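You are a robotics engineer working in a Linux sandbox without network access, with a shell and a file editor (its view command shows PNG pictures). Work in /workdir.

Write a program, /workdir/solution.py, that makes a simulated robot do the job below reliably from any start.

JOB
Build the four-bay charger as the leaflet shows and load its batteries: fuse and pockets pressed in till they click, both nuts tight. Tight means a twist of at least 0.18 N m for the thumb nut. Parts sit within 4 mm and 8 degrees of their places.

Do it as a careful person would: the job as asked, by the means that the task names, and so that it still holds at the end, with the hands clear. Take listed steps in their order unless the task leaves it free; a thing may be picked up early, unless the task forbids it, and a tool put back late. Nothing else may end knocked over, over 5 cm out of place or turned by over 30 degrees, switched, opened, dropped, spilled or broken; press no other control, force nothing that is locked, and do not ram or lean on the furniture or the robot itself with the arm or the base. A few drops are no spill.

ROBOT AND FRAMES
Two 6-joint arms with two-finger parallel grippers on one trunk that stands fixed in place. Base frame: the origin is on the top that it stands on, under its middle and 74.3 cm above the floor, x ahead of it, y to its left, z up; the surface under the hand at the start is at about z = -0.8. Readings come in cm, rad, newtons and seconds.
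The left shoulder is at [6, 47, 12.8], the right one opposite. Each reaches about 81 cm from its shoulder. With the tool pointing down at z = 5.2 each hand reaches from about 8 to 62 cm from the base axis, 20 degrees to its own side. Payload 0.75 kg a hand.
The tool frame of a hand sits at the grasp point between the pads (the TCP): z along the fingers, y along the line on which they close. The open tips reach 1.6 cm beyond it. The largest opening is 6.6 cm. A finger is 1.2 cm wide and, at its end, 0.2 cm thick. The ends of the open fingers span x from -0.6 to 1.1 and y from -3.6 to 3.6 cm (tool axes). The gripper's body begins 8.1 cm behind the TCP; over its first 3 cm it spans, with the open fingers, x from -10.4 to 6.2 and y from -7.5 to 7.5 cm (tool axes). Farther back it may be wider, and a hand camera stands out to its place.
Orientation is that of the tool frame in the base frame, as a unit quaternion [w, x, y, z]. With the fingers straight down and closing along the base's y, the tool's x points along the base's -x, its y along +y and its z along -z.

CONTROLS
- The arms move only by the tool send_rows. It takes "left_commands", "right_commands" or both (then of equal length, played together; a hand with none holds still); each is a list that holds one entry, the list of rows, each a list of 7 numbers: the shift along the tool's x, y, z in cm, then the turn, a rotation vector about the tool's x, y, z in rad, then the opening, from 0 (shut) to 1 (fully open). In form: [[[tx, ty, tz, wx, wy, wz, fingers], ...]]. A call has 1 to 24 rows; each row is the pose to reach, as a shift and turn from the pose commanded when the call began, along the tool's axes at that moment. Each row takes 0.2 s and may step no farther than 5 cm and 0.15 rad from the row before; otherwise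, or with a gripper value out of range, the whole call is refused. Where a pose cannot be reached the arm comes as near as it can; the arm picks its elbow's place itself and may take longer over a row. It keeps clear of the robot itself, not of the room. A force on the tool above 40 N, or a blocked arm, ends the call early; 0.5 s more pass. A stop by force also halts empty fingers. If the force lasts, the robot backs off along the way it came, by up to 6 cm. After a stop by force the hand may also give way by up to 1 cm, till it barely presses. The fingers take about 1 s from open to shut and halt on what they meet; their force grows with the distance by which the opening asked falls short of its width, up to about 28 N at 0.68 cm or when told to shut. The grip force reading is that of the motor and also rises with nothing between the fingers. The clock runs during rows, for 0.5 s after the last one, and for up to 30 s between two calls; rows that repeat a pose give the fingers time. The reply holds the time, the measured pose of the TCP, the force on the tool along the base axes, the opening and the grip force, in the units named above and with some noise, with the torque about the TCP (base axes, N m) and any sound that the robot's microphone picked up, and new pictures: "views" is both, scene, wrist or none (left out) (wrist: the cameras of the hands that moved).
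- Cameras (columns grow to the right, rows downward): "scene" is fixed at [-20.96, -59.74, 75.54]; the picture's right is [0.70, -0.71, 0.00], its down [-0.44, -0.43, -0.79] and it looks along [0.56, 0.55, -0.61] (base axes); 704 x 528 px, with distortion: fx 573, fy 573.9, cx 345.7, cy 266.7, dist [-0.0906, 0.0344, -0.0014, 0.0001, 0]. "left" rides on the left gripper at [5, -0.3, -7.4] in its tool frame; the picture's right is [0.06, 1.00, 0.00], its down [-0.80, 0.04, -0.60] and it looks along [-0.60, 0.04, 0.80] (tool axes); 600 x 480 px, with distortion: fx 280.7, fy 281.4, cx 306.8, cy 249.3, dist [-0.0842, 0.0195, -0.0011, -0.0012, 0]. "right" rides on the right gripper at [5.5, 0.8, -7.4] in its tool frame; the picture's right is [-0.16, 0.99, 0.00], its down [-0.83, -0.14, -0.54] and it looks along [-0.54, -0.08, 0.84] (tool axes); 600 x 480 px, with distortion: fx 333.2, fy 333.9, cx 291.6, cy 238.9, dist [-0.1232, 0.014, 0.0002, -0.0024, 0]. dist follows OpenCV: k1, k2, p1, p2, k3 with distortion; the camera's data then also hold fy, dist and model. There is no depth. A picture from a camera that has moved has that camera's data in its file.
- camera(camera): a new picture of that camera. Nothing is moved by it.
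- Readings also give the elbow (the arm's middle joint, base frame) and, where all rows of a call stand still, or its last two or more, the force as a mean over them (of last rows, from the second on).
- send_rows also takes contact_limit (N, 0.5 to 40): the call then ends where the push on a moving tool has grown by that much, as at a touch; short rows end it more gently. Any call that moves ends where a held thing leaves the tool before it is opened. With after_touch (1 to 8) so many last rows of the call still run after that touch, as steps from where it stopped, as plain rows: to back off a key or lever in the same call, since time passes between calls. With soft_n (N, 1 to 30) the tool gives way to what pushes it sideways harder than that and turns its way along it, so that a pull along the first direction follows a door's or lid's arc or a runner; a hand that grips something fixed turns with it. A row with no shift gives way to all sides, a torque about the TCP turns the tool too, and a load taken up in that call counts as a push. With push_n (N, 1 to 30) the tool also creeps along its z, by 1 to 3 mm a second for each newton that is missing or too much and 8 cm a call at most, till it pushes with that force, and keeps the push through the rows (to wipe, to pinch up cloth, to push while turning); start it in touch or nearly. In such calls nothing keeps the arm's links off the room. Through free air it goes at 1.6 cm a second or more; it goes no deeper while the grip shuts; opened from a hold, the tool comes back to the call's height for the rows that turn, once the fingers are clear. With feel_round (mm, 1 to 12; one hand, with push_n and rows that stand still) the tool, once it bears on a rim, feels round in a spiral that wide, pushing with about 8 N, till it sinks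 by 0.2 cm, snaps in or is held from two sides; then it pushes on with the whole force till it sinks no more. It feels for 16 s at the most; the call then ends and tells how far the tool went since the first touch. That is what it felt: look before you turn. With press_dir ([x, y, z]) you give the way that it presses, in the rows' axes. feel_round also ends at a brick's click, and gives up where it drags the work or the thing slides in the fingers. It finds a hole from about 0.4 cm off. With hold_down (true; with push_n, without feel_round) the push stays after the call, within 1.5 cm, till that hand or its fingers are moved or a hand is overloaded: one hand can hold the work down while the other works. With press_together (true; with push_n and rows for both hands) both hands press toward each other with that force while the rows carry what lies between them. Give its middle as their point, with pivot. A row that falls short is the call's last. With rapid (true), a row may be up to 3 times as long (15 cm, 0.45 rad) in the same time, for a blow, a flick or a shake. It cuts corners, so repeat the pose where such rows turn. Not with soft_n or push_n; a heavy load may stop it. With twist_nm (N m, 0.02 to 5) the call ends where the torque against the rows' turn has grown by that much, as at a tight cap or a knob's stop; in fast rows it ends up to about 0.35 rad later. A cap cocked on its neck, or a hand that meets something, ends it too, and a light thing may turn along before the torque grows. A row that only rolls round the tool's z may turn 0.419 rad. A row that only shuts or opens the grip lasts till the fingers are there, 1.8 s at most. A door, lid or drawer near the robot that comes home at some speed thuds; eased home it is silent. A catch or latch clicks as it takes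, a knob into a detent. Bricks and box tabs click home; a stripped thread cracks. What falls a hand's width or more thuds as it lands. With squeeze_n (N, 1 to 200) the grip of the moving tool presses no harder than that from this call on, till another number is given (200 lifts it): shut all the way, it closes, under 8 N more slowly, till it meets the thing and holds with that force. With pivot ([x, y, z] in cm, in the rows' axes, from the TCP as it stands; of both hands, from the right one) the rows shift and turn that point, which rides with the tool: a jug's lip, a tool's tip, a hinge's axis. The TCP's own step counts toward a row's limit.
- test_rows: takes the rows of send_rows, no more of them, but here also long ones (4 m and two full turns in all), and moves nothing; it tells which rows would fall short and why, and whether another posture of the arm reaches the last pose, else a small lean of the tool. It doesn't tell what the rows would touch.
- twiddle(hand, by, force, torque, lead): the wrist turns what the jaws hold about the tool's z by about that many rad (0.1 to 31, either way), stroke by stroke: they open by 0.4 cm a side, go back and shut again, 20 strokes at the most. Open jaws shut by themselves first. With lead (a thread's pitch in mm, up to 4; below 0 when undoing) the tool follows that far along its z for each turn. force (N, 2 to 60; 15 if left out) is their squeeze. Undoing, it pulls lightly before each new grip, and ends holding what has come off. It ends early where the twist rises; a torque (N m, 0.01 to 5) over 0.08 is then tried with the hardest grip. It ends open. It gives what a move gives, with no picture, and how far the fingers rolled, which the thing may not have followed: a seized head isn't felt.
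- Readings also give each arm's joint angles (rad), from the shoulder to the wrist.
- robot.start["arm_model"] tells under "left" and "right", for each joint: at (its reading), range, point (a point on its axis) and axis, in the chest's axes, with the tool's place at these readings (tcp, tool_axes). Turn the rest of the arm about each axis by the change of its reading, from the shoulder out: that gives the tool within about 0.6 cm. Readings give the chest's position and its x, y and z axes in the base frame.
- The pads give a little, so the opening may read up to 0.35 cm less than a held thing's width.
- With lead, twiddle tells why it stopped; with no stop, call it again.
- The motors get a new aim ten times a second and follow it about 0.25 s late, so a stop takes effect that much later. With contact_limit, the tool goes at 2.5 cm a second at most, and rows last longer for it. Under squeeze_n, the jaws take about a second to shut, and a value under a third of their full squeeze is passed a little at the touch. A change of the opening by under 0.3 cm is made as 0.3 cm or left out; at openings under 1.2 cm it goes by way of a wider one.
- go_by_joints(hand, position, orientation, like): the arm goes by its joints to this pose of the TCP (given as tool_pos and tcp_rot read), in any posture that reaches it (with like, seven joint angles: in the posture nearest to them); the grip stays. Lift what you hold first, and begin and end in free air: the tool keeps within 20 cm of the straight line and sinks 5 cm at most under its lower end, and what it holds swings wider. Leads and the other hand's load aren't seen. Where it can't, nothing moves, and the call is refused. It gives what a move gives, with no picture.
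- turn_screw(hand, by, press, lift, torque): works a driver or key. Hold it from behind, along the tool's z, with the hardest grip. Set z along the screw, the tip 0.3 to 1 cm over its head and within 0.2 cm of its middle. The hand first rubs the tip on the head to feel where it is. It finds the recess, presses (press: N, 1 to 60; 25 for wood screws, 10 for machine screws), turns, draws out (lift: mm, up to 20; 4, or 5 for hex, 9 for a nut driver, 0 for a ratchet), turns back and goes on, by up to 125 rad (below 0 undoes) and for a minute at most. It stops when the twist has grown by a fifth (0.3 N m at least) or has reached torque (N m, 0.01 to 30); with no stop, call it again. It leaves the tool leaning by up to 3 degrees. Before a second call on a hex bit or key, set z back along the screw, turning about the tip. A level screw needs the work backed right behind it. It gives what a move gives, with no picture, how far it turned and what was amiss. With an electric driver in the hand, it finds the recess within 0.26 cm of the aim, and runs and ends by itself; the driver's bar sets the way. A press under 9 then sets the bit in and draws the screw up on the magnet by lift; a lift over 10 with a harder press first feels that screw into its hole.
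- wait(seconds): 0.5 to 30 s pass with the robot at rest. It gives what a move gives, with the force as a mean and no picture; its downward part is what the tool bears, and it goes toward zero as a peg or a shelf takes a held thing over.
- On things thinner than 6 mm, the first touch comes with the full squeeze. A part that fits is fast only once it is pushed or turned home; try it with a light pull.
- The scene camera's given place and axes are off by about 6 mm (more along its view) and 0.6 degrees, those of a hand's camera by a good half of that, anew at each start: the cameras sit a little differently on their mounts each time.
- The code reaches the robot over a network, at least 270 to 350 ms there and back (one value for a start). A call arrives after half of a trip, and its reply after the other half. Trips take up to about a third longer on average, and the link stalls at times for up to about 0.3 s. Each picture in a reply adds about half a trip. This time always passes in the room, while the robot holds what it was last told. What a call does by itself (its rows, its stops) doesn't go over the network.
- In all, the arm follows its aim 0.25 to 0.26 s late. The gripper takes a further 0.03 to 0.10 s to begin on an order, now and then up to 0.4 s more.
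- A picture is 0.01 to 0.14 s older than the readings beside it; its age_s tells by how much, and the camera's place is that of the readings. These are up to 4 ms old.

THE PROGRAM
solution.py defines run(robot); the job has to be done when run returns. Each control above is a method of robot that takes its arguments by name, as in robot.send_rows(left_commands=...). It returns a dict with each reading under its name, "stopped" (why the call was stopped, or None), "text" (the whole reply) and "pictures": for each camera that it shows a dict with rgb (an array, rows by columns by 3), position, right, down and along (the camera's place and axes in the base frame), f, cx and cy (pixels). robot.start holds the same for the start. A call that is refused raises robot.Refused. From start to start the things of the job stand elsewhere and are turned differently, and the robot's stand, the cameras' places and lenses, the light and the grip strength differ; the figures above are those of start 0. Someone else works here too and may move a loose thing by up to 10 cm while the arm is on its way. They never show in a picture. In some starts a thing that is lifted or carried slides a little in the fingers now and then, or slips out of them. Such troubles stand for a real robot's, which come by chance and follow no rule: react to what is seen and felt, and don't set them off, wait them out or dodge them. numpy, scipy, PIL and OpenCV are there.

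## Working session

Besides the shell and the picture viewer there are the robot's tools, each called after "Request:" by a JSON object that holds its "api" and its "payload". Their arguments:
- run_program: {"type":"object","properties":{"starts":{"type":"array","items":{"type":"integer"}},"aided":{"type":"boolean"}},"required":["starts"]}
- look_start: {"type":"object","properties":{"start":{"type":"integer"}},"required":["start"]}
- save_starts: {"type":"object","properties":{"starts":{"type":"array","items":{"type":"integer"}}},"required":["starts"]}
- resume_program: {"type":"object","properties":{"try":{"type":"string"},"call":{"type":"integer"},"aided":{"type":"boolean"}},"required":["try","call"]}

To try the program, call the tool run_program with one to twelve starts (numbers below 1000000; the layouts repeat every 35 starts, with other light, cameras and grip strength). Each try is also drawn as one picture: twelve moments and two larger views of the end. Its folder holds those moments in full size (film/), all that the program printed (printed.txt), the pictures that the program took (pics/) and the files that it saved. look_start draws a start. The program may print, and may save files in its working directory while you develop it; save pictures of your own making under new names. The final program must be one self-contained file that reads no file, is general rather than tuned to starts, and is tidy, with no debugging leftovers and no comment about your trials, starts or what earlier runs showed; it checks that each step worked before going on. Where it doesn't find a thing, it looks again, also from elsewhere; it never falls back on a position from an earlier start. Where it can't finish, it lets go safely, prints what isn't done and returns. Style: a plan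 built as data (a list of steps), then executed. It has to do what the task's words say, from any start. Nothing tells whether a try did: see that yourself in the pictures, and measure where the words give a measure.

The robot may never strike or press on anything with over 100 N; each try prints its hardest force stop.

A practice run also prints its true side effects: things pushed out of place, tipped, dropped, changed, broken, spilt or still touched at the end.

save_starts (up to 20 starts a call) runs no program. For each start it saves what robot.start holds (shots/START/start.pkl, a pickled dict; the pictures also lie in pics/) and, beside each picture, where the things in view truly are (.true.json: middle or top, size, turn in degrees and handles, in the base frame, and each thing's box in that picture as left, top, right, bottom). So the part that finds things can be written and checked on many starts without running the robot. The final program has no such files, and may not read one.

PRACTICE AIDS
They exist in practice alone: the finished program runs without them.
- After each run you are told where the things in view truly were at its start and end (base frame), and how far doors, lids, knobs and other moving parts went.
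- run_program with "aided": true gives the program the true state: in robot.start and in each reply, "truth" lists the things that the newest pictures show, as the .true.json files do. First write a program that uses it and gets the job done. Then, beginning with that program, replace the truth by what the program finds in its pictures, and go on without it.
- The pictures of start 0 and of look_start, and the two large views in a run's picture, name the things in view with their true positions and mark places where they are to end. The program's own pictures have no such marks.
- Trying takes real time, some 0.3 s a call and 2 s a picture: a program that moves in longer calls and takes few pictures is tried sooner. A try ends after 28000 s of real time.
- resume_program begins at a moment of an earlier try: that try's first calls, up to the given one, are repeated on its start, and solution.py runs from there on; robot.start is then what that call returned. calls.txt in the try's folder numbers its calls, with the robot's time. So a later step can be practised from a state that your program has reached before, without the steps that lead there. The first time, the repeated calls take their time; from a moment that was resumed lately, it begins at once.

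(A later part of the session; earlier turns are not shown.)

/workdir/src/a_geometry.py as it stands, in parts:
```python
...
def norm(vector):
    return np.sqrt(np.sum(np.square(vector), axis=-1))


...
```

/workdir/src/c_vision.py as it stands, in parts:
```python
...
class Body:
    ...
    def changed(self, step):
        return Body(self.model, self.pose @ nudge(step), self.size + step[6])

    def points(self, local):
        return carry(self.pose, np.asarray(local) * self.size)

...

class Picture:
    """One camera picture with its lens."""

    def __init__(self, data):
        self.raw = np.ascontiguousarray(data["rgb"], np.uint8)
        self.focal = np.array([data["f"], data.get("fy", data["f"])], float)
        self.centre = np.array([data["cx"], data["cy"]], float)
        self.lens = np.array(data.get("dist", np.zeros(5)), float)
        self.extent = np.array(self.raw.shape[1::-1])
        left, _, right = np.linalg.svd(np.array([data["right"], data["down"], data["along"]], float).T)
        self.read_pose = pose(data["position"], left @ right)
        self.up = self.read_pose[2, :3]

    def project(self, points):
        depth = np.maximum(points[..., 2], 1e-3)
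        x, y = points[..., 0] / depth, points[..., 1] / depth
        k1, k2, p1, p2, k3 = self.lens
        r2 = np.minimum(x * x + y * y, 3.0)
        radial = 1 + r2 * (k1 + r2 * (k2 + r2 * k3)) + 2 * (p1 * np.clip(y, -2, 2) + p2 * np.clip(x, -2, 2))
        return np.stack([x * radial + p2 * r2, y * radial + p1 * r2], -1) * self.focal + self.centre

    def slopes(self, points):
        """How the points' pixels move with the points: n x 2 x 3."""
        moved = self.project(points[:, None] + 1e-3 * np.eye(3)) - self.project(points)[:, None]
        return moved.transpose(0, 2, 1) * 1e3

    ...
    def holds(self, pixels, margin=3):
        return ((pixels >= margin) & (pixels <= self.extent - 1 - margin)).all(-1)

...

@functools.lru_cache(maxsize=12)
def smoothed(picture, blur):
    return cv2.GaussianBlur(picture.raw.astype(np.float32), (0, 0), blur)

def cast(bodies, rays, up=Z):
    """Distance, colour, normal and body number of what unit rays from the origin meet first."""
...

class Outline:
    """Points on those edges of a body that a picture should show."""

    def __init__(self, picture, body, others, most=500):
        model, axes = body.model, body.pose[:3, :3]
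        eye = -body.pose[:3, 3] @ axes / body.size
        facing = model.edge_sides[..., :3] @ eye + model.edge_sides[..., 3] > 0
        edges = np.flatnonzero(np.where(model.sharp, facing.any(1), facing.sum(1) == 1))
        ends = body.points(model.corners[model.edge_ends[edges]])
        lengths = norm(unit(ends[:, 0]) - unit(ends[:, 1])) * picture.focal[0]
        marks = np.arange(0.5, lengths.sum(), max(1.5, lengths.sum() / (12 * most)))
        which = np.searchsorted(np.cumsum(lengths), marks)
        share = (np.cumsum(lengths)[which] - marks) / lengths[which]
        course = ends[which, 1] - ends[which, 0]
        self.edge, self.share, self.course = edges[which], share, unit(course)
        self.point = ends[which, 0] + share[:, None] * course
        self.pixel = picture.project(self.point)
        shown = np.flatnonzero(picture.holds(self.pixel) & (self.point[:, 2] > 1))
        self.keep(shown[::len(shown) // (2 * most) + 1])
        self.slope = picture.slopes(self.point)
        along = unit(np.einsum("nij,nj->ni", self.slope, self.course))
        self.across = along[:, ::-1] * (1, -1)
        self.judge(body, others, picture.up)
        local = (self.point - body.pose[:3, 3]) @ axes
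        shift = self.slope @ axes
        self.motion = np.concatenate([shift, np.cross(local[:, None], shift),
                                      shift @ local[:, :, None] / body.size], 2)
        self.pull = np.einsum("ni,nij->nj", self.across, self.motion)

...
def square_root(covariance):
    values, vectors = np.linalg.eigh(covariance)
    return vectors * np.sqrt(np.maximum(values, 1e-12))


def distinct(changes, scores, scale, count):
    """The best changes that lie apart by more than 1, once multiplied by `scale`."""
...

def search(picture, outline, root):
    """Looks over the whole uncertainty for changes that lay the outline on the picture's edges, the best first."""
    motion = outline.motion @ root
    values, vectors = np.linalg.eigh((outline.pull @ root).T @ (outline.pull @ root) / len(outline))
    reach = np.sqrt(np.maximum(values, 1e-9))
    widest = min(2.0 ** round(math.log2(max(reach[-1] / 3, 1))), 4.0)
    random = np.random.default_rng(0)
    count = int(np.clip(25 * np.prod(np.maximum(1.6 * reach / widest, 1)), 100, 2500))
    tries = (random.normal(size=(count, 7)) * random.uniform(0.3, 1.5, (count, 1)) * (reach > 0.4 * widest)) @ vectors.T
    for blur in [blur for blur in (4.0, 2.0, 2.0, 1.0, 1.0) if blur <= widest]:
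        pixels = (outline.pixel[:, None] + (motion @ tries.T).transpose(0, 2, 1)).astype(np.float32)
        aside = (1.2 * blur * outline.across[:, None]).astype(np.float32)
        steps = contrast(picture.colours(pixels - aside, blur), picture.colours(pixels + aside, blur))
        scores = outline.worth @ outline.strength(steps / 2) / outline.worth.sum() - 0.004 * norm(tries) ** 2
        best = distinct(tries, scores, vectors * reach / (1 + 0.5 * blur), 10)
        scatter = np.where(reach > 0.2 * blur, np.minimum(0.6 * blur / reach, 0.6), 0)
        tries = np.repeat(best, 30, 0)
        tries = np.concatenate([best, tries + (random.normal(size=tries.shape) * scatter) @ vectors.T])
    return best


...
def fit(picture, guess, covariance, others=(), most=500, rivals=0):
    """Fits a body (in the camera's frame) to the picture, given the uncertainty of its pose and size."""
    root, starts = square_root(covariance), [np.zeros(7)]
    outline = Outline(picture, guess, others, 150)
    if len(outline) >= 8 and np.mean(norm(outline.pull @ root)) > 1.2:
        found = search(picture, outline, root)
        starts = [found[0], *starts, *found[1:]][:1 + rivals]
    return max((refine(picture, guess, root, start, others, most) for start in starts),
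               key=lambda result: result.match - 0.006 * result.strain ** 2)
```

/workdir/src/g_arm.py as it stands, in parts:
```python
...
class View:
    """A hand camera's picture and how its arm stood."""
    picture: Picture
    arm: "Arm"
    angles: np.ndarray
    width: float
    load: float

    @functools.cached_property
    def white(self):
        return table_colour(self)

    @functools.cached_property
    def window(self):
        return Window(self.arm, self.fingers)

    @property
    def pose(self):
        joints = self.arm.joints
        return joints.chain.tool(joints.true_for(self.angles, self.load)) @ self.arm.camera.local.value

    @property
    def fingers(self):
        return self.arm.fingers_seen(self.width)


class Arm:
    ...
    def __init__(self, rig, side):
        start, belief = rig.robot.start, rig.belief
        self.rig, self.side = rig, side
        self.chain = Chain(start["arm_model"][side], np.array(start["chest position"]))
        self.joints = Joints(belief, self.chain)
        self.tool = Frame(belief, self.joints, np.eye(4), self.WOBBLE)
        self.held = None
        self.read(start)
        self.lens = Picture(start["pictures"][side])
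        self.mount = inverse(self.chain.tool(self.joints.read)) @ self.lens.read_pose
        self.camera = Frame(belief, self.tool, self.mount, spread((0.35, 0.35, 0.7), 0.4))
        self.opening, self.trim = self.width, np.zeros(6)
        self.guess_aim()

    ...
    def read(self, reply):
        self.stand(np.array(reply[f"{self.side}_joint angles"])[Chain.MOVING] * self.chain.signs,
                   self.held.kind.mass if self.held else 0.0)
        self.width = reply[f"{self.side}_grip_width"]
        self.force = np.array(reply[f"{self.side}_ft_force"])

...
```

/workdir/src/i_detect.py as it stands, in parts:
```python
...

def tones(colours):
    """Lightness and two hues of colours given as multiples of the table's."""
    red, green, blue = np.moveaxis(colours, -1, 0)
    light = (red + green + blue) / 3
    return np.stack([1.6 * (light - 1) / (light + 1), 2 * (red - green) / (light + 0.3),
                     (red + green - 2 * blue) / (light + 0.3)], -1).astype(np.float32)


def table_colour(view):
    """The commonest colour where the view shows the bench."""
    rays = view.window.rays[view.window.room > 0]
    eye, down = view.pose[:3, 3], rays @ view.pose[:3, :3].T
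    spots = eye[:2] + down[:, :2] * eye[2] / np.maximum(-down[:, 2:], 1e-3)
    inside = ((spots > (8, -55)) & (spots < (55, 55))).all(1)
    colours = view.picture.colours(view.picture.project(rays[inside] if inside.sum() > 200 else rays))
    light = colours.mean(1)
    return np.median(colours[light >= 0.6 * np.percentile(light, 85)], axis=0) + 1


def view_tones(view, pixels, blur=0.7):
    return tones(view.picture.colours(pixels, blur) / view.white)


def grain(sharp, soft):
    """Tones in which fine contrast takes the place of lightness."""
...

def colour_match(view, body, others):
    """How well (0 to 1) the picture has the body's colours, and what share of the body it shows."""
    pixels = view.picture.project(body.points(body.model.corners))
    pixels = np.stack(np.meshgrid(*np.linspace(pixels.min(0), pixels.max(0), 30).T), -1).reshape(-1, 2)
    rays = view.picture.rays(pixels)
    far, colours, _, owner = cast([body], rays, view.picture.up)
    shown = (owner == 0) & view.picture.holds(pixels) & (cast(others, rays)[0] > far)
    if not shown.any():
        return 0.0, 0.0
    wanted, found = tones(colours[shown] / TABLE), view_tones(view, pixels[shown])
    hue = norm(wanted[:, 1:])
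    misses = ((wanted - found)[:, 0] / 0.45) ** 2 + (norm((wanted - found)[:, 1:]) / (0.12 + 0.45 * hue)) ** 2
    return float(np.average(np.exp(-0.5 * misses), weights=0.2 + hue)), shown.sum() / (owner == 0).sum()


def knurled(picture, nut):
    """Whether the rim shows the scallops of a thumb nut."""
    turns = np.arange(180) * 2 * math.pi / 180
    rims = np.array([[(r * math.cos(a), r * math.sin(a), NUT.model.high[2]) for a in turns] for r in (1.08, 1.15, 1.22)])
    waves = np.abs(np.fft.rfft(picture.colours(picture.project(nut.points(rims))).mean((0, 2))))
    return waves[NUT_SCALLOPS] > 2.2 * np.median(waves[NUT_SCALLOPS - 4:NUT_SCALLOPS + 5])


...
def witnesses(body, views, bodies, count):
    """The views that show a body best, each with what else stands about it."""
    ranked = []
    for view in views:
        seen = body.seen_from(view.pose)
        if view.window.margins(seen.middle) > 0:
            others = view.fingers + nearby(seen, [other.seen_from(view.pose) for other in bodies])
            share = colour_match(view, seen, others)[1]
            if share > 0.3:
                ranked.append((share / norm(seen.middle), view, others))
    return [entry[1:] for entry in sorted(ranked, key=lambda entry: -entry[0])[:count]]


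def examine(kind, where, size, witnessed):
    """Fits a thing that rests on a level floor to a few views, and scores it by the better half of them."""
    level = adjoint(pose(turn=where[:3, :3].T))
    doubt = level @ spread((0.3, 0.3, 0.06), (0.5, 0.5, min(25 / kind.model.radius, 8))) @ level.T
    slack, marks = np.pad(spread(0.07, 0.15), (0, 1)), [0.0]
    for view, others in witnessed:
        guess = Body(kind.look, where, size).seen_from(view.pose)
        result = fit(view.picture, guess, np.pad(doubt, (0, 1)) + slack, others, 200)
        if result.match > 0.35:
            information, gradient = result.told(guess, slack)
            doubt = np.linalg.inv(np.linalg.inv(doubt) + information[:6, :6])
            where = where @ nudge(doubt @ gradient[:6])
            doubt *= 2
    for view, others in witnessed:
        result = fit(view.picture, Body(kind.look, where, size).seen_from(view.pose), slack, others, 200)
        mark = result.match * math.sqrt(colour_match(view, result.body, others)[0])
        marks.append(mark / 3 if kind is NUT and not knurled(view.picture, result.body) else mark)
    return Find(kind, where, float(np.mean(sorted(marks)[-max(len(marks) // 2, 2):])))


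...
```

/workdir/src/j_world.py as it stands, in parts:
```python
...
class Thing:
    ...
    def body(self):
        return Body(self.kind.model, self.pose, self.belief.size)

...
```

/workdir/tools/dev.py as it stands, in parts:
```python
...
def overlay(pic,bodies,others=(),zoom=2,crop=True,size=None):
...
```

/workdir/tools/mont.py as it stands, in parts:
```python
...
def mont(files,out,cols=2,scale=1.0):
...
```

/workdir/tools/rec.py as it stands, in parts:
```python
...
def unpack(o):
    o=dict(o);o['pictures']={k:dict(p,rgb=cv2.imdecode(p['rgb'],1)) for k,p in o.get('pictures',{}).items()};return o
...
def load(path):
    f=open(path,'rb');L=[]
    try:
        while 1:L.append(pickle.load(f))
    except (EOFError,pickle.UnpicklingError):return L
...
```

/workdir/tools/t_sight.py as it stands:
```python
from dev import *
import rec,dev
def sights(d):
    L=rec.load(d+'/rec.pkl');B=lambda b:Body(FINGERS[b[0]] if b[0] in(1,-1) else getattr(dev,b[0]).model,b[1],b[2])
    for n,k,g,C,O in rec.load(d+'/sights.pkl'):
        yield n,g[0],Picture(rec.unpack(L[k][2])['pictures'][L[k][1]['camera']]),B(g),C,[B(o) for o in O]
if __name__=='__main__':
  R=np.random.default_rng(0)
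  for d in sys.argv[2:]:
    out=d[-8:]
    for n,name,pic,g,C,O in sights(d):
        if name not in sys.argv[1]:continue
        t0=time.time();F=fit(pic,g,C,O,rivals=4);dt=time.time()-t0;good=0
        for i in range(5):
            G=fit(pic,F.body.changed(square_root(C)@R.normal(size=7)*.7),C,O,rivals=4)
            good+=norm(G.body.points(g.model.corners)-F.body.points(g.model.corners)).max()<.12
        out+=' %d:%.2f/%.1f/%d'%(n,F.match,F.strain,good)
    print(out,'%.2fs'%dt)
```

```bash
cd /workdir/tools && OMP_NUM_THREADS=1 python - <<'EOF'
from t_sight import *
L=rec.load('../runs/016_start1/rec.pkl')
for side in('left','right'):
    P=[rec.unpack(o)['pictures'][side]['rgb'].reshape(-1,3)[::37].astype(float) for n,a,o in L if n=='camera' and a['camera']==side]
    print(side,[np.median(p[p.mean(1)>.6*np.percentile(p.mean(1),90)],0).astype(int).tolist() for p in P[::2]])
ims=[]
for d,ns in(('1',(119,167)),('16',(100,118))):
    for n,name,pic,g,C,O in sights('../runs/016_start'+d):
        if n in ns and name=='CARD' and len(ims)<5:
            ns=[x for x in ns if x!=n];F=fit(pic,g,C,O,rivals=4);ims.append(overlay(pic,[F.body],O,size=700));print(np.sqrt(np.diag(C)))
mont(ims,'../tmp/a.png',4)
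EOF
```

```text
left [[175, 181, 173], [151, 156, 148], [157, 163, 156], [161, 167, 159], [159, 165, 157], [164, 170, 162], [144, 150, 142], [159, 165, 157], [160, 167, 159], [154, 161, 153], [129, 136, 128], [146, 152, 143], [144, 150, 143], [135, 140, 133], [149, 156, 148], [142, 149, 142], [144, 150, 141], [147, 153, 146]]
right [[154, 153, 138], [135, 134, 120], [146, 145, 130], [157, 156, 141], [149, 148, 134], [148, 146, 132], [148, 146, 132], [148, 148, 133], [153, 153, 138], [159, 158, 143]]
[0.31 0.48 0.38 0.12 0.08 0.08 0.01]
[0.3  0.46 0.38 0.12 0.08 0.08 0.01]
[0.32 0.5  0.38 0.12 0.08 0.08 0.01]
[0.16 0.16 0.31 0.05 0.05 0.05 0.01]
```

View /workdir/tmp/a.png

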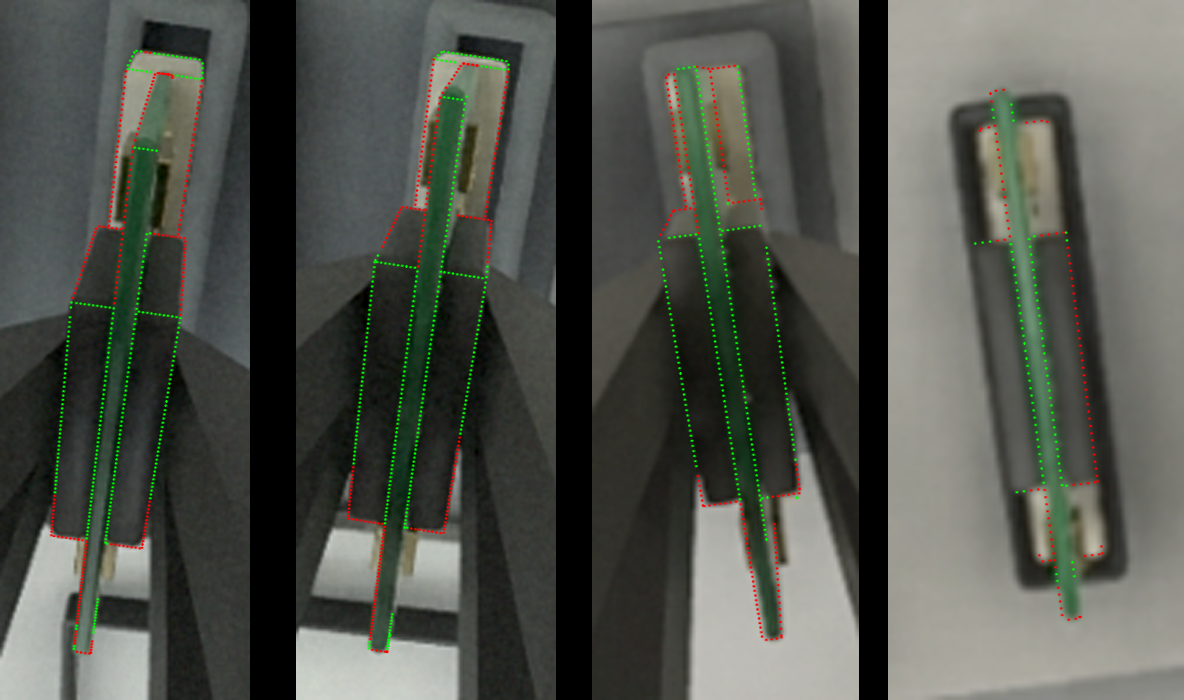

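```bash
cd /workdir && python - <<'EOF'
s=open('src/i_detect.py').read()
a=s.index('def tones(');b=s.index('def table_colour');tones=s[a:b];s=s[:a]+s[b:]
a=s.index('def colour_match(');b=s.index('def knurled')
s=s[:a]+s[b:]
s=s.replace('''def view_tones(view, pixels, blur=0.7):
    return tones(view.picture.colours(pixels, blur) / view.white)


''','')
s=s.replace("view_tones(view, pixels,","view.picture.tones(pixels,")
s=s.replace("share = colour_match(view, seen, others)[1]","share = Surface(view.picture, seen, others).share")
s=s.replace("colour_match(view, result.body, others)[0]","Surface(view.picture, result.body, others).match()")
open('src/i_detect.py','w').write(s)

s=open('src/c_vision.py').read()
s=s.replace('class Picture:',tones+'class Picture:')
s=s.replace('''        self.up = self.read_pose[2, :3]
''','''        self.up, self.white = self.read_pose[2, :3], np.array(TABLE, float)
''')
s=s.replace('''

@functools.lru_cache(maxsize=12)''','''
    def tones(self, pixels, blur=0.7):
        return tones(self.colours(pixels, blur) / self.white)


@functools.lru_cache(maxsize=12)''')
s=s.replace('''class Outline:''','''def motions(body, points, slopes):
    """How the pixels of points on a body move with its shift, turn and size: n x 2 x 7."""
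    local, shift = (points - body.pose[:3, 3]) @ body.pose[:3, :3], slopes @ body.pose[:3, :3]
    return np.concatenate([shift, np.cross(local[:, None], shift), shift @ local[:, :, None] / body.size], 2)


class Surface:
    """Points on those faces of a body that a picture should show, with their tones."""

    def __init__(self, picture, body, others, most=900):
        pixels = picture.project(body.points(body.model.corners))
        pixels = np.random.default_rng(0).uniform(pixels.min(0), pixels.max(0), (900, 2))
        rays = picture.rays(pixels)
        far, colours, _, owner = cast([body], rays, picture.up)
        shown = np.flatnonzero((owner == 0) & picture.holds(pixels) & (cast(others, rays)[0] > far))
        self.picture, self.share, shown = picture, len(shown) / max((owner == 0).sum(), 1), shown[:most]
        self.pixel, self.wanted, points = pixels[shown], tones(colours[shown] / TABLE), rays[shown] * far[shown, None]
        self.motion = motions(body, points, picture.slopes(points))

    def match(self, changes=np.zeros(7), blur=0.7):
        """How well (0 to 1) the picture has these tones, for one change of the body or for many."""
        found = self.picture.tones(self.pixel + np.einsum("nij,...j->...ni", self.motion, changes), blur)
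        hue, miss = norm(self.wanted[:, 1:]), self.wanted - found
        misses = (miss[..., 0] / 0.45) ** 2 + (norm(miss[..., 1:]) / (0.12 + 0.45 * hue)) ** 2
        return np.exp(-0.5 * misses) @ (0.2 + hue) / ((0.2 + hue).sum() + 1e-9)


class Outline:''')
a=s.index('        local = (self.point - body.pose');b=s.index('        self.pull = ')
s=s[:a]+'        self.motion = motions(body, self.point, self.slope)\n'+s[b:]
s=s.replace("def search(picture, outline, root):","def search(picture, outline, surface, root):")
s=s.replace('''        best = distinct(''','''        scores += COLW * surface.match(tries @ root.T, blur)
        best = distinct(''')
s=s.replace("found = search(picture, outline, root)","found = search(picture, outline, Surface(picture, guess, others, 80), root)")
s+="COLW=0.5\n"
open('src/c_vision.py','w').write(s)

s=open('src/g_arm.py').read()
s=s.replace('''    @functools.cached_property
    def white(self):
        return table_colour(self)

''','''    def __post_init__(self):
        self.picture.white = table_colour(self) if self.pose[2, 3] > 20 and not self.load else self.arm.white
        self.arm.white = 0.8 * self.arm.white + 0.2 * self.picture.white

''')
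s=s.replace('''        self.mount = inverse''','''        self.white = self.lens.white
        self.mount = inverse''')
open('src/g_arm.py','w').write(s)
EOF
cd tools; export OMP_NUM_THREADS=1; python t_sight.py CARD ../runs/016_start*; sed -i 's/^COLW=.*/COLW=1.0/' ../src/c_vision.py;  python t_sight.py CARD ../runs/016_start*
```

```text
6_start1 91:0.69/1.3/5 96:0.64/0.4/5 100:0.66/0.3/5 103:0.60/0.3/4 111:0.62/0.3/4 114:0.65/0.7/5 119:0.62/0.6/4 122:0.64/1.9/4 126:0.63/0.8/5 136:0.68/0.5/5 138:0.68/0.9/3 143:0.66/0.8/4 146:0.68/0.2/5 149:0.66/0.3/5 160:0.64/0.6/5 162:0.71/0.9/4 167:0.61/1.4/2 167:0.61/1.0/1 0.26s
_start10 93:0.58/2.3/3 99:0.56/1.4/3 102:0.59/0.7/4 105:0.56/0.6/5 117:0.68/0.7/4 0.16s
_start16 94:0.72/1.4/5 100:0.57/0.4/3 103:0.59/0.8/5 105:0.54/0.4/4 118:0.63/0.6/3 0.13s
6_start3 88:0.69/1.0/3 93:0.56/0.5/5 93:0.58/0.3/0 0.23s
6_start1 91:0.68/1.1/5 96:0.64/0.4/5 100:0.66/0.3/5 103:0.60/0.4/5 111:0.62/0.3/3 114:0.66/0.7/5 119:0.62/0.6/2 122:0.64/1.8/4 126:0.63/0.8/5 136:0.68/0.5/5 138:0.68/0.8/4 143:0.67/0.9/4 146:0.68/0.2/5 149:0.66/0.3/5 160:0.64/0.6/5 162:0.71/0.8/5 167:0.61/1.4/4 167:0.61/1.0/1 0.25s
_start10 93:0.60/2.2/4 99:0.56/1.4/1 102:0.59/0.8/4 105:0.54/0.6/5 117:0.68/0.7/3 0.17s
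_start16 94:0.72/1.5/5 100:0.57/0.4/3 103:0.59/0.8/4 105:0.54/0.4/4 118:0.62/0.5/3 0.15s
6_start3 88:0.69/0.9/3 93:0.58/0.5/5 93:0.58/0.4/0 0.26s
```

```bash
cd /workdir/tools; export OMP_NUM_THREADS=1; sed -i 's/^COLW=.*/COLW=0.6/' ../src/c_vision.py; python - <<'EOF'
from t_sight import *
R=np.random.default_rng(0);out=''
for d in glob.glob('../runs/016_start*'):
    for n,name,pic,g,C,O in sights(d):
        if name!='CARD':continue
        F=fit(pic,g,C,O,rivals=4)
        for i in range(5):
            G=fit(pic,F.body.changed(square_root(C)@R.normal(size=7)*.7),C,O,rivals=4)
            er=lambda G:norm(G.body.points(g.model.corners)-F.body.points(g.model.corners)).max()
            if er(G)>.12:
                H=fit(pic,G.body,C,O,rivals=4);out+=' %d:%.2f/%.0f>%.2f/%.0f'%(n,G.match,er(G)*10,H.match,er(H)*10)
print(out)
EOF
```

```text
 93:0.58/1>0.58/0 93:0.56/5>0.58/2 93:0.56/4>0.58/0 93:0.56/4>0.58/1 93:0.57/1>0.58/3 93:0.59/4>0.59/4 93:0.57/2>0.58/3 102:0.54/2>0.58/0 117:0.68/2>0.68/2 94:0.75/2>0.75/2 100:0.57/7>0.58/8 100:0.56/3>0.56/3 105:0.54/2>0.54/2 91:0.68/2>0.69/2 91:0.68/1>0.65/1 91:0.65/2>0.69/3 91:0.63/2>0.65/2 91:0.64/1>0.65/1 96:0.63/1>0.64/1 111:0.62/1>0.62/2 111:0.65/2>0.65/1 119:0.62/2>0.62/1 119:0.62/1>0.62/1 122:0.64/2>0.64/2 122:0.64/2>0.64/2 126:0.63/1>0.63/1 138:0.66/1>0.66/2 143:0.64/1>0.65/2 149:0.64/1>0.65/1 160:0.64/1>0.64/1 162:0.71/1>0.72/1 162:0.72/1>0.72/1 167:0.61/2>0.63/1 167:0.63/2>0.64/1 167:0.60/2>0.64/1 167:0.47/15>0.53/5 167:0.25/23>0.47/17 167:0.46/38>0.44/38 167:0.36/10>0.36/10
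```

```bash
cd /workdir && wc -l src/*.py tools/*.py
```

```text
   205 src/a_geometry.py
   150 src/b_models.py
   297 src/c_vision.py
    84 src/d_chain.py
   149 src/e_belief.py
    79 src/f_clutter.py
   312 src/g_arm.py
    76 src/h_views.py
   195 src/i_detect.py
   164 src/j_world.py
   148 src/k_grips.py
    57 src/l_survey.py
   238 src/m_work.py
    43 tools/calib.py
    18 tools/ck.py
    52 tools/dev.py
    67 tools/ex.py
    21 tools/fake.py
     8 tools/kin_data.py
    36 tools/kin_fit.py
    39 tools/m_chassis.py
    25 tools/m_crop.py
    33 tools/m_finger.py
    23 tools/m_ortho.py
    75 tools/m_parts.py
    27 tools/m_rack.py
    13 tools/mont.py
    33 tools/rec.py
     4 tools/replay.py
    23 tools/sv.py
    14 tools/t_cal.py
    22 tools/t_col.py
    21 tools/t_det.py
    30 tools/t_fric.py
    23 tools/t_plan.py
    12 tools/t_s2.py
    13 tools/t_servo.py
    18 tools/t_sight.py
    20 tools/t_ter.py
    10 tools/t_top.py
    18 tools/t_wall.py
     9 tools/t_why.py
    57 tools/tr.py
    24 tools/x.py
  2985 total
```

```bash
cd /workdir && cat src/a_geometry.py src/b_models.py
```

```text
"""Builds the four-bay charger and loads its batteries.

The hand cameras find the parts by fitting solid models to their pictures.  One
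Kalman filter holds the parts' poses and the errors of both arms.  Each step of
PLAN fetches a part, passes it from hand to hand where it has to be turned over
or is out of reach, sets it into its seat and checks that it sits there.
"""
import functools
import itertools
import math
from dataclasses import dataclass, field

import cv2
import numpy as np
from scipy import ndimage
from scipy.sparse.csgraph import dijkstra
from scipy.spatial import ConvexHull
from scipy.spatial.transform import Rotation

# --------------------------------------------------------------------------
# Poses (4 x 4 matrices; lengths in cm, angles in rad)
# --------------------------------------------------------------------------

DEG, QUARTER = math.pi / 180, math.pi / 2
X, Y, Z = np.eye(3)


def rot(vector):
    return cv2.Rodrigues(np.asarray(vector, float))[0]


def rotvec(matrix):
    axis = np.array([matrix[2, 1] - matrix[1, 2], matrix[0, 2] - matrix[2, 0],
                     matrix[1, 0] - matrix[0, 1]]) / 2
    sine = math.sqrt(axis @ axis)
    cosine = (matrix[0, 0] + matrix[1, 1] + matrix[2, 2] - 1) / 2
    if sine > 1e-4:
        return axis * (math.atan2(sine, cosine) / sine)
    return axis if cosine > 0 else Rotation.from_matrix(matrix[:3, :3]).as_rotvec()


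def pose(place=(0, 0, 0), turn=None):
    matrix = np.eye(4)
    matrix[:3, 3] = place
    if turn is not None:
        matrix[:3, :3] = turn
    return matrix


def turned(vector):
    return pose(turn=rot(vector))


def inverse(matrix):
    back = matrix[:3, :3].T
    return pose(-back @ matrix[:3, 3], back)


def nudge(twist):
    """The pose made of a shift and a rotation vector."""
    return pose(twist[:3], rot(twist[3:6]))


def between(first, second):
    """The shift and rotation vector that lead from one pose to another, in the first one's axes."""
    step = inverse(first) @ second
    return np.concatenate([step[:3, 3], rotvec(step)])


def shifted(matrix, shift):
    return pose(shift) @ matrix


def carry(matrix, points):
    return np.asarray(points) @ matrix[:3, :3].T + matrix[:3, 3]


def norm(vector):
    return np.sqrt(np.sum(np.square(vector), axis=-1))


def unit(vector):
    return vector / np.maximum(norm(vector), 1e-12)[..., None]


def angle(first, second):
    return math.acos(np.clip(unit(first) @ unit(second), -1, 1))


# --------------------------------------------------------------------------
# Solid models
# --------------------------------------------------------------------------

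class Solid:
    """A convex piece of one colour."""

    def __init__(self, corners, colour, outlined=True):
        self.corners = np.asarray(corners, float)
        self.colour = colour
        self.outlined = outlined

    def moved(self, matrix):
        return Solid(carry(matrix, self.corners), self.colour, self.outlined)

    def faces_and_edges(self):
        hull = ConvexHull(self.corners)
        same = np.abs(hull.equations[:, None] - hull.equations[None]).max(2) < 1e-6
        firsts, face = np.unique(same.argmax(1), return_inverse=True)
        edges = [(*np.delete(hull.simplices[i], k), face[i], face[j])
                 for i, around in enumerate(hull.neighbors)
                 for k, j in enumerate(around) if face[i] < face[j]]
        return hull.equations[firsts], np.array(edges)


class Model:
    """A set of solids, made ready for casting rays, outlining and measuring distances."""

    def __init__(self, solids):
        self.solids = solids
        shapes = [solid.faces_and_edges() for solid in solids]
        self.planes = [planes for planes, _ in shapes]
        self.corners = np.concatenate([solid.corners for solid in solids])
        self.colours = np.array([solid.colour for solid in solids], float)
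        self.low, self.high = self.corners.min(0), self.corners.max(0)
        self.middle = (self.low + self.high) / 2
        self.radius = norm(self.corners - self.middle).max()
        self.lows = np.array([solid.corners.min(0) for solid in solids])
        self.highs = np.array([solid.corners.max(0) for solid in solids])
        self.middles, self.radii = (self.lows + self.highs) / 2, norm(self.highs - self.lows) / 2
        ends, sides, first = [np.zeros((0, 2), int)], [np.zeros((0, 2, 4))], 0
        for solid, (planes, edges) in zip(solids, shapes):
            if solid.outlined:
                ends.append(edges[:, :2] + first)
                sides.append(planes[edges[:, 2:]])
            first += len(solid.corners)
        self.edge_ends, self.edge_sides = np.concatenate(ends), np.concatenate(sides)
        self.sharp = (self.edge_sides[:, 0, :3] * self.edge_sides[:, 1, :3]).sum(1) < 0.6
        counts = np.array([len(planes) for planes in self.planes])
        self.batches = []
        for members in (np.flatnonzero(counts <= 8), np.flatnonzero(counts > 8)):
            if len(members):
                padded = [np.resize(self.planes[i], (counts[members].max(), 4)) for i in members]
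                self.batches.append((members, np.array(padded)))

    def cast(self, eye, rays):
        """For unit rays from one point: which hit, how far off, on what colour and normal."""
        hits = []
        for members, planes in self.batches:
            toward = self.middles[members] - eye
            along = rays @ toward.T
            ray, solid = np.nonzero(along ** 2 > norm(toward) ** 2 - self.radii[members] ** 2)
            slope = np.einsum("nfk,nk->nf", planes[solid, :, :3], rays[ray]) + 1e-12
            crossing = -(planes[..., :3] @ eye + planes[..., 3])[solid] / slope
            entering = np.where(slope < 0, crossing, -np.inf)
            face, enters = entering.argmax(1), entering.max(1)
            hit = (enters < np.where(slope > 0, crossing, np.inf).min(1)) & (enters > 0)
            index = members[solid[hit]]
            hits.append((ray[hit], enters[hit] - 1e-6 * index, self.colours[index],
                         planes[solid[hit], face[hit], :3]))
        ray, far, colour, normal = (np.concatenate(column) for column in zip(*hits))
        order = np.lexsort((far, ray))
        nearest = order[np.diff(ray[order], prepend=-1) > 0]
        return ray[nearest], far[nearest], colour[nearest], normal[nearest]


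def block(xs, ys, zs, colour, outlined=True):
    return Solid(list(itertools.product(xs, ys, zs)), colour, outlined)


def box(x, y, length, width, zs, colour, outlined=True):
    return block((x - length / 2, x + length / 2), (y - width / 2, y + width / 2), zs, colour, outlined)


def cone(x, y, rings, colour, outlined=True, sides=20):
    """A round solid through rings given as (diameter, height)."""
    turns = np.arange(sides) * 2 * math.pi / sides
    return Solid([(x + d / 2 * math.cos(a), y + d / 2 * math.sin(a), z) for d, z in rings for a in turns],
                 colour, outlined)


def rod(x, y, diameter, zs, colour, outlined=True):
    return cone(x, y, [(diameter, z) for z in zs], colour, outlined)


def loft(rings, colour, rounding=0.0):
    """A solid through rectangles given as (length, width, height), with rounded corners."""
    turns = np.linspace(0, math.pi / 2, 3 if rounding else 1)
    return Solid([(a * (length / 2 + rounding * (math.cos(t) - 1)), b * (width / 2 + rounding * (math.sin(t) - 1)), z)
                  for length, width, z in rings for a in (-1, 1) for b in (-1, 1) for t in turns], colour)


def frame(x, y, length, width, wall, zs, colour):
    """Four walls round an opening of the given length and width."""
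    return [piece for side in (-1, 1) for piece in (
        box(x + side * (length + wall) / 2, y, wall, width + 2 * wall, zs, colour),
        box(x, y + side * (width + wall) / 2, length + 2 * wall, wall, zs, colour))]


def ring(x, y, bore, diameter, zs, colour, sides=16):
    step = 2 * math.pi / sides
    return [Solid([(x + d / 2 * math.cos(a), y + d / 2 * math.sin(a), z)
                   for d in (bore, diameter) for a in (k * step, (k + 1) * step) for z in zs], colour)
            for k in range(sides)]


TABLE, METAL, BLACK, SLATE, GREY = (165, 165, 165), (190, 190, 182), (52, 54, 52), (79, 86, 92), (88, 90, 96)
GREEN, IVORY, ORANGE, BLUE, STEEL = (55, 95, 55), (185, 180, 155), (218, 126, 50), (68, 96, 147), (222, 218, 210)
TEAL, YELLOW, WHITE, LABEL = (60, 150, 145), (188, 168, 75), (205, 200, 196), (175, 175, 165)

PLATE, RACK_FLOOR, COVER_TOP, POCKET_FOOT, POCKET_FLOOR = 0.9, 0.6, 5.3, 0.8, 1.0
CARD_SEATS = [(-6.0 + 3.2 * k, -3.5) for k in range(4)]
FUSE_SEAT, SUPPLY_SEAT, FAN_SEAT, CAPACITOR_SEAT = (6.8, -3.5), (-2.8, 3.7), (4.0, 3.7), (6.9, 4.0)
STUDS = [(-8.8, 0.0), (8.8, 0.0)]
POSTS = list(itertools.product((-9.6, 9.6), (-6.6, 6.6)))
BAYS = list(itertools.product((-4.1, 4.1), (4.7, -4.7)))
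SLOTS = (-1.5, -0.5, 0.5, 1.5)
NUT_SCALLOPS = 16


def chassis_solids():
    solids = [box(0, 0, 21, 15, (0.5, PLATE), METAL), box(0, 0, 18, 12, (0, 0.5), METAL, False)]
    for seat in CARD_SEATS:
        solids += frame(*seat, 0.85, 4.74, 0.2, (PLATE, PLATE + 0.97), BLACK)
    solids += frame(*FUSE_SEAT, 0.42, 2.26, 0.35, (PLATE, PLATE + 1.17), BLACK)
    solids.append(box(*FUSE_SEAT, 0.5, 2.3, (PLATE, PLATE + 0.02), BLACK, False))
    solids += frame(*SUPPLY_SEAT, 8.56, 4.16, 0.2, (PLATE, PLATE + 0.76), BLACK)
    solids += frame(*FAN_SEAT, 1.35, 4.15, 0.2, (PLATE, PLATE + 0.96), BLACK)
    solids += ring(*CAPACITOR_SEAT, 2.18, 2.69, (PLATE, PLATE + 0.89), BLACK)
    for stud in STUDS:
        solids += [rod(*stud, 1.0, (PLATE, 5.9), METAL), rod(*stud, 0.48, (5.9, 7.4), METAL)]
    return solids + [box(*post, 1.0, 1.0, (PLATE, PLATE + 0.68), METAL) for post in POSTS]


def chassis_bulk():
    """Boxes as (x, y, length, width, bottom, top)."""
    return ([(0, 0, 21, 15, 0, PLATE), (*FUSE_SEAT, 1.15, 3.0, 0, 2.1), (*SUPPLY_SEAT, 9.0, 4.6, 0, 1.7),
             (*FAN_SEAT, 1.8, 4.6, 0, 1.9), (*CAPACITOR_SEAT, 2.6, 2.6, 0, 1.8)]
            + [(*seat, 1.25, 5.15, 0, 1.9) for seat in CARD_SEATS] + [(*post, 1, 1, 0, 2.1) for post in POSTS]
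            + [(*stud, side, side, 0, top) for stud in STUDS for side, top in ((0.9, 5.9), (0.5, 7.4))])


def cover_solids():
    top = (COVER_TOP - 0.03, COVER_TOP)
    solids = frame(0, 0, 20.4, 14.4, 0.3, (0, COVER_TOP), SLATE)
    solids += [block((-10.5, 10.5), ys, top, SLATE) for ys in ((-7.5, -5.63), (-3.77, 3.77), (5.63, 7.5))]
    solids += [block(xs, (-7.5, 7.5), top, SLATE) for xs in ((-10.5, -7.15), (-1.05, 1.05), (7.15, 10.5))]
    solids += [rod(*stud, 0.84, (COVER_TOP - 0.02, COVER_TOP + 0.005), BLACK) for stud in STUDS]
    return solids + [loft([(7.82, 1.23, COVER_TOP), (7.82, 1.23, 7.54), (7.5, 0.9, 7.7)], BLACK),
                     box(0, 0, 20.4, 14.4, (0, 0.01), SLATE, False)]


def card_solids():
    return [box(0, 0, 0.7, 4.6, (0, 1.15), IVORY), box(0, 0, 0.16, 4.6, (1.15, 4.0), GREEN),
            box(0, 0, 0.8, 2.2, (2.07, 3.8), BLACK)]


def supply_solids():
    holes = [box(0.7 * i, 0.8 * j - 1.2, 0.34, 0.34, (3.3, 3.405), GREY) for i in range(-5, 6) for j in range(4)]
    return [box(0, 0, 8.4, 4.0, (0, 3.4), STEEL), box(0, 0, 4.0, 4.01, (1.1, 2.6), YELLOW)] + holes


def fan_solids():
    return [box(0, 0, 1.2, 4.0, (0, 4.0), BLACK)]


def capacitor_solids():
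    return [rod(0, 0, 2.0, (0, 3.44), BLUE), rod(0, 0, 1.55, (3.0, 3.5), WHITE)]


def fuse_solids():
    return [box(0, 0, 0.36, 2.2, (0, 1.18), METAL), box(0, 0, 0.84, 2.9, (1.18, 3.38), ORANGE)]


def nut_solids():
    return [rod(0, 0, 2.33, (0.35, 1.6), WHITE), rod(0, 0, 1.5, (0, 0.35), WHITE, False),
            rod(0, 0, 0.63, (-0.005, 1.605), BLACK)]


def pocket_solids():
    return ([loft([(5.62, 1.34, 0), (6.02, 1.74, 0.2), (6.02, 1.74, 0.82)], BLACK),
             box(0, 0, 6.74, 2.27, (0.82, POCKET_FLOOR), BLACK, False)]
            + frame(0, 0, 6.12, 1.65, 0.31, (0.82, 3.43), BLACK))


def pack_solids():
    return [loft([(5.9, 1.46, 0), (5.9, 1.46, 7.15), (5.4, 0.96, 7.4)], BLACK, 0.44),
            loft([(5.95, 1.5, 6.46), (5.95, 1.5, 6.95)], TEAL, 0.44),
            block((-2.06, 2.06), (-0.74, 0), (1.8, 6.2), LABEL)]


def rack_solids(length, width, pitch, slot, wall, height, slots=4):
    return [box(0, 0, length, width, (0, RACK_FLOOR), GREY)] + [
        piece for k in range(slots)
        for piece in frame(pitch * (k - (slots - 1) / 2), 0, *slot, wall, (RACK_FLOOR, height), GREY)]


class Kind:
    """A sort of thing: its looks, the boxes that bound it, and the turns that leave it the same."""

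    def __init__(self, name, solids, bulk=None, twins=2, mass=0.02, stock=None):
        self.name, self.model, self.mass = name, Model(solids), mass
        self.look = Model(solids + stock) if stock else self.model
        extent = self.model.high - self.model.low
        x, y, length, width, bottom, top = np.array(bulk or [(0, 0, *extent[:2], 0, extent[2])], float).T
        self.middles = np.stack([x, y, (bottom + top) / 2], 1)
        self.halves = np.stack([length, width, top - bottom], 1) / 2
        self.round = twins > 4
        self.twins = [turned(Z * 2 * math.pi * k / twins) for k in range(twins)]
        steps = [np.linspace(-1, 1, int(min(side / 0.8, 7)) + 2) for side in extent]
        grid = np.array(list(itertools.product(*steps)))
        self.shell = self.model.middle + grid[np.abs(grid).max(1) == 1] * extent / 2


CHASSIS = Kind("chassis", chassis_solids(), chassis_bulk(), twins=1)
COVER = Kind("cover", cover_solids(), [(0, 0, 21, 15, 0, COVER_TOP), (0, 0, 7.8, 1.2, 0, 7.7)], mass=0.2)
CARD = Kind("card", card_solids(), [(0, 0, 0.7, 4.6, 0, 1.2), (0, 0, 0.4, 4.6, 0, 4), (0, 0, 0.8, 2.2, 0, 3.8)])
SUPPLY = Kind("power supply", supply_solids(), mass=0.1)
FAN = Kind("fan", fan_solids())
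CAPACITOR = Kind("capacitor", capacitor_solids(), twins=12)
FUSE = Kind("fuse", fuse_solids(), [(0, 0, 0.4, 2.2, 0, 1.2), (0, 0, 0.9, 2.9, 1.2, 3.4)])
NUT = Kind("nut", nut_solids(), twins=12)
POCKET = Kind("pocket", pocket_solids())
PACK = Kind("pack", pack_solids(), twins=1, mass=0.08)
CARD_RACK = Kind("card rack", rack_solids(13.6, 6.32, 3.6, (0.7, 4.6), 0.45, 1.6))
PACK_RACK = Kind("pack rack", rack_solids(17.43, 7.69, 4.6, (1.72, 6.16), 0.35, 2.2), stock=[
    solid.moved(pose((4.6 * slot, 0, RACK_FLOOR), rot(QUARTER * Z))) for slot in SLOTS for solid in pack_solids()[:2]])
HOLDER = Kind("fuse holder", rack_solids(2.4, 3.9, 0, (0.5, 2.3), 0.4, 1.6, slots=1))

FULL_OPENING = 6.6
FINGER_TIP = 1.65
FINGER_OUTLINE = [(-0.21, 0, FINGER_TIP), (0.78, 0, FINGER_TIP), (-0.21, 0.16, FINGER_TIP), (0.78, 0.16, FINGER_TIP),
                  (3.0, 0.6, -5), (-2.6, 0.67, -5), (2.2, 3.1, -5), (-2.6, 3.1, -5), (-2.6, 0.8, -8), (-2.6, 3, -8)]
FINGERS = {side: Model([Solid(np.array(FINGER_OUTLINE) * (1, side, 1), BLACK, False)]) for side in (-1, 1)}


def finger_balls():
    """Balls (x, y, z, radius) that fill the finger on the tool's +y side when the grip is shut."""
    balls = []
    for back in (0.1, 0.5, 1.0, 1.7, 2.6, 3.7, 5.1, 6.7, 8.4):
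        radius = min(0.08 + 0.175 * back, 1.25)
        first, last = max(-0.21 - 0.36 * back, -2.4), min(0.78 + 0.29 * back, 2.9)
        balls += [(x, 0.1 * back + radius, FINGER_TIP - back, radius)
                  for x in np.linspace(first + 0.7 * radius, last - 0.7 * radius, 3)]
    return np.array(balls)


FINGER_BALLS = finger_balls()
PALM_BALLS = np.array([(0, y, -8.7, 2.2) for y in (-5.7, -2.9, 0, 2.9, 5.7)]
                      + [(-1.5, 0, -11.2, 3.3), (-5.5, 0, -11.5, 2.6), (-8.2, -1, -11.9, 2.8), (-8.2, 1, -11.9, 2.8),
                         (3.3, 0, -9.0, 1.8)])
# The robot's own feet as boxes (x, y, length, width, bottom, top): about a shoulder, and about the trunk.
ARM_FOOT = [(-5.0, 0, 31, 21, -1, 1.0), (0, 0, 14, 14, 0, 9), (0, 0, 10, 10, 0, 15), (-12, 0, 14, 11, 0, 6)]
TRUNK = [(0, 0, 10, 7, -1, 4), (0, 0, 7, 10, -1, 4), (-1, 0, 8, 7, 0, 13), (-8, 0, 14, 6, 0, 30), (-20, 0, 26, 14, 0, 90)]
```

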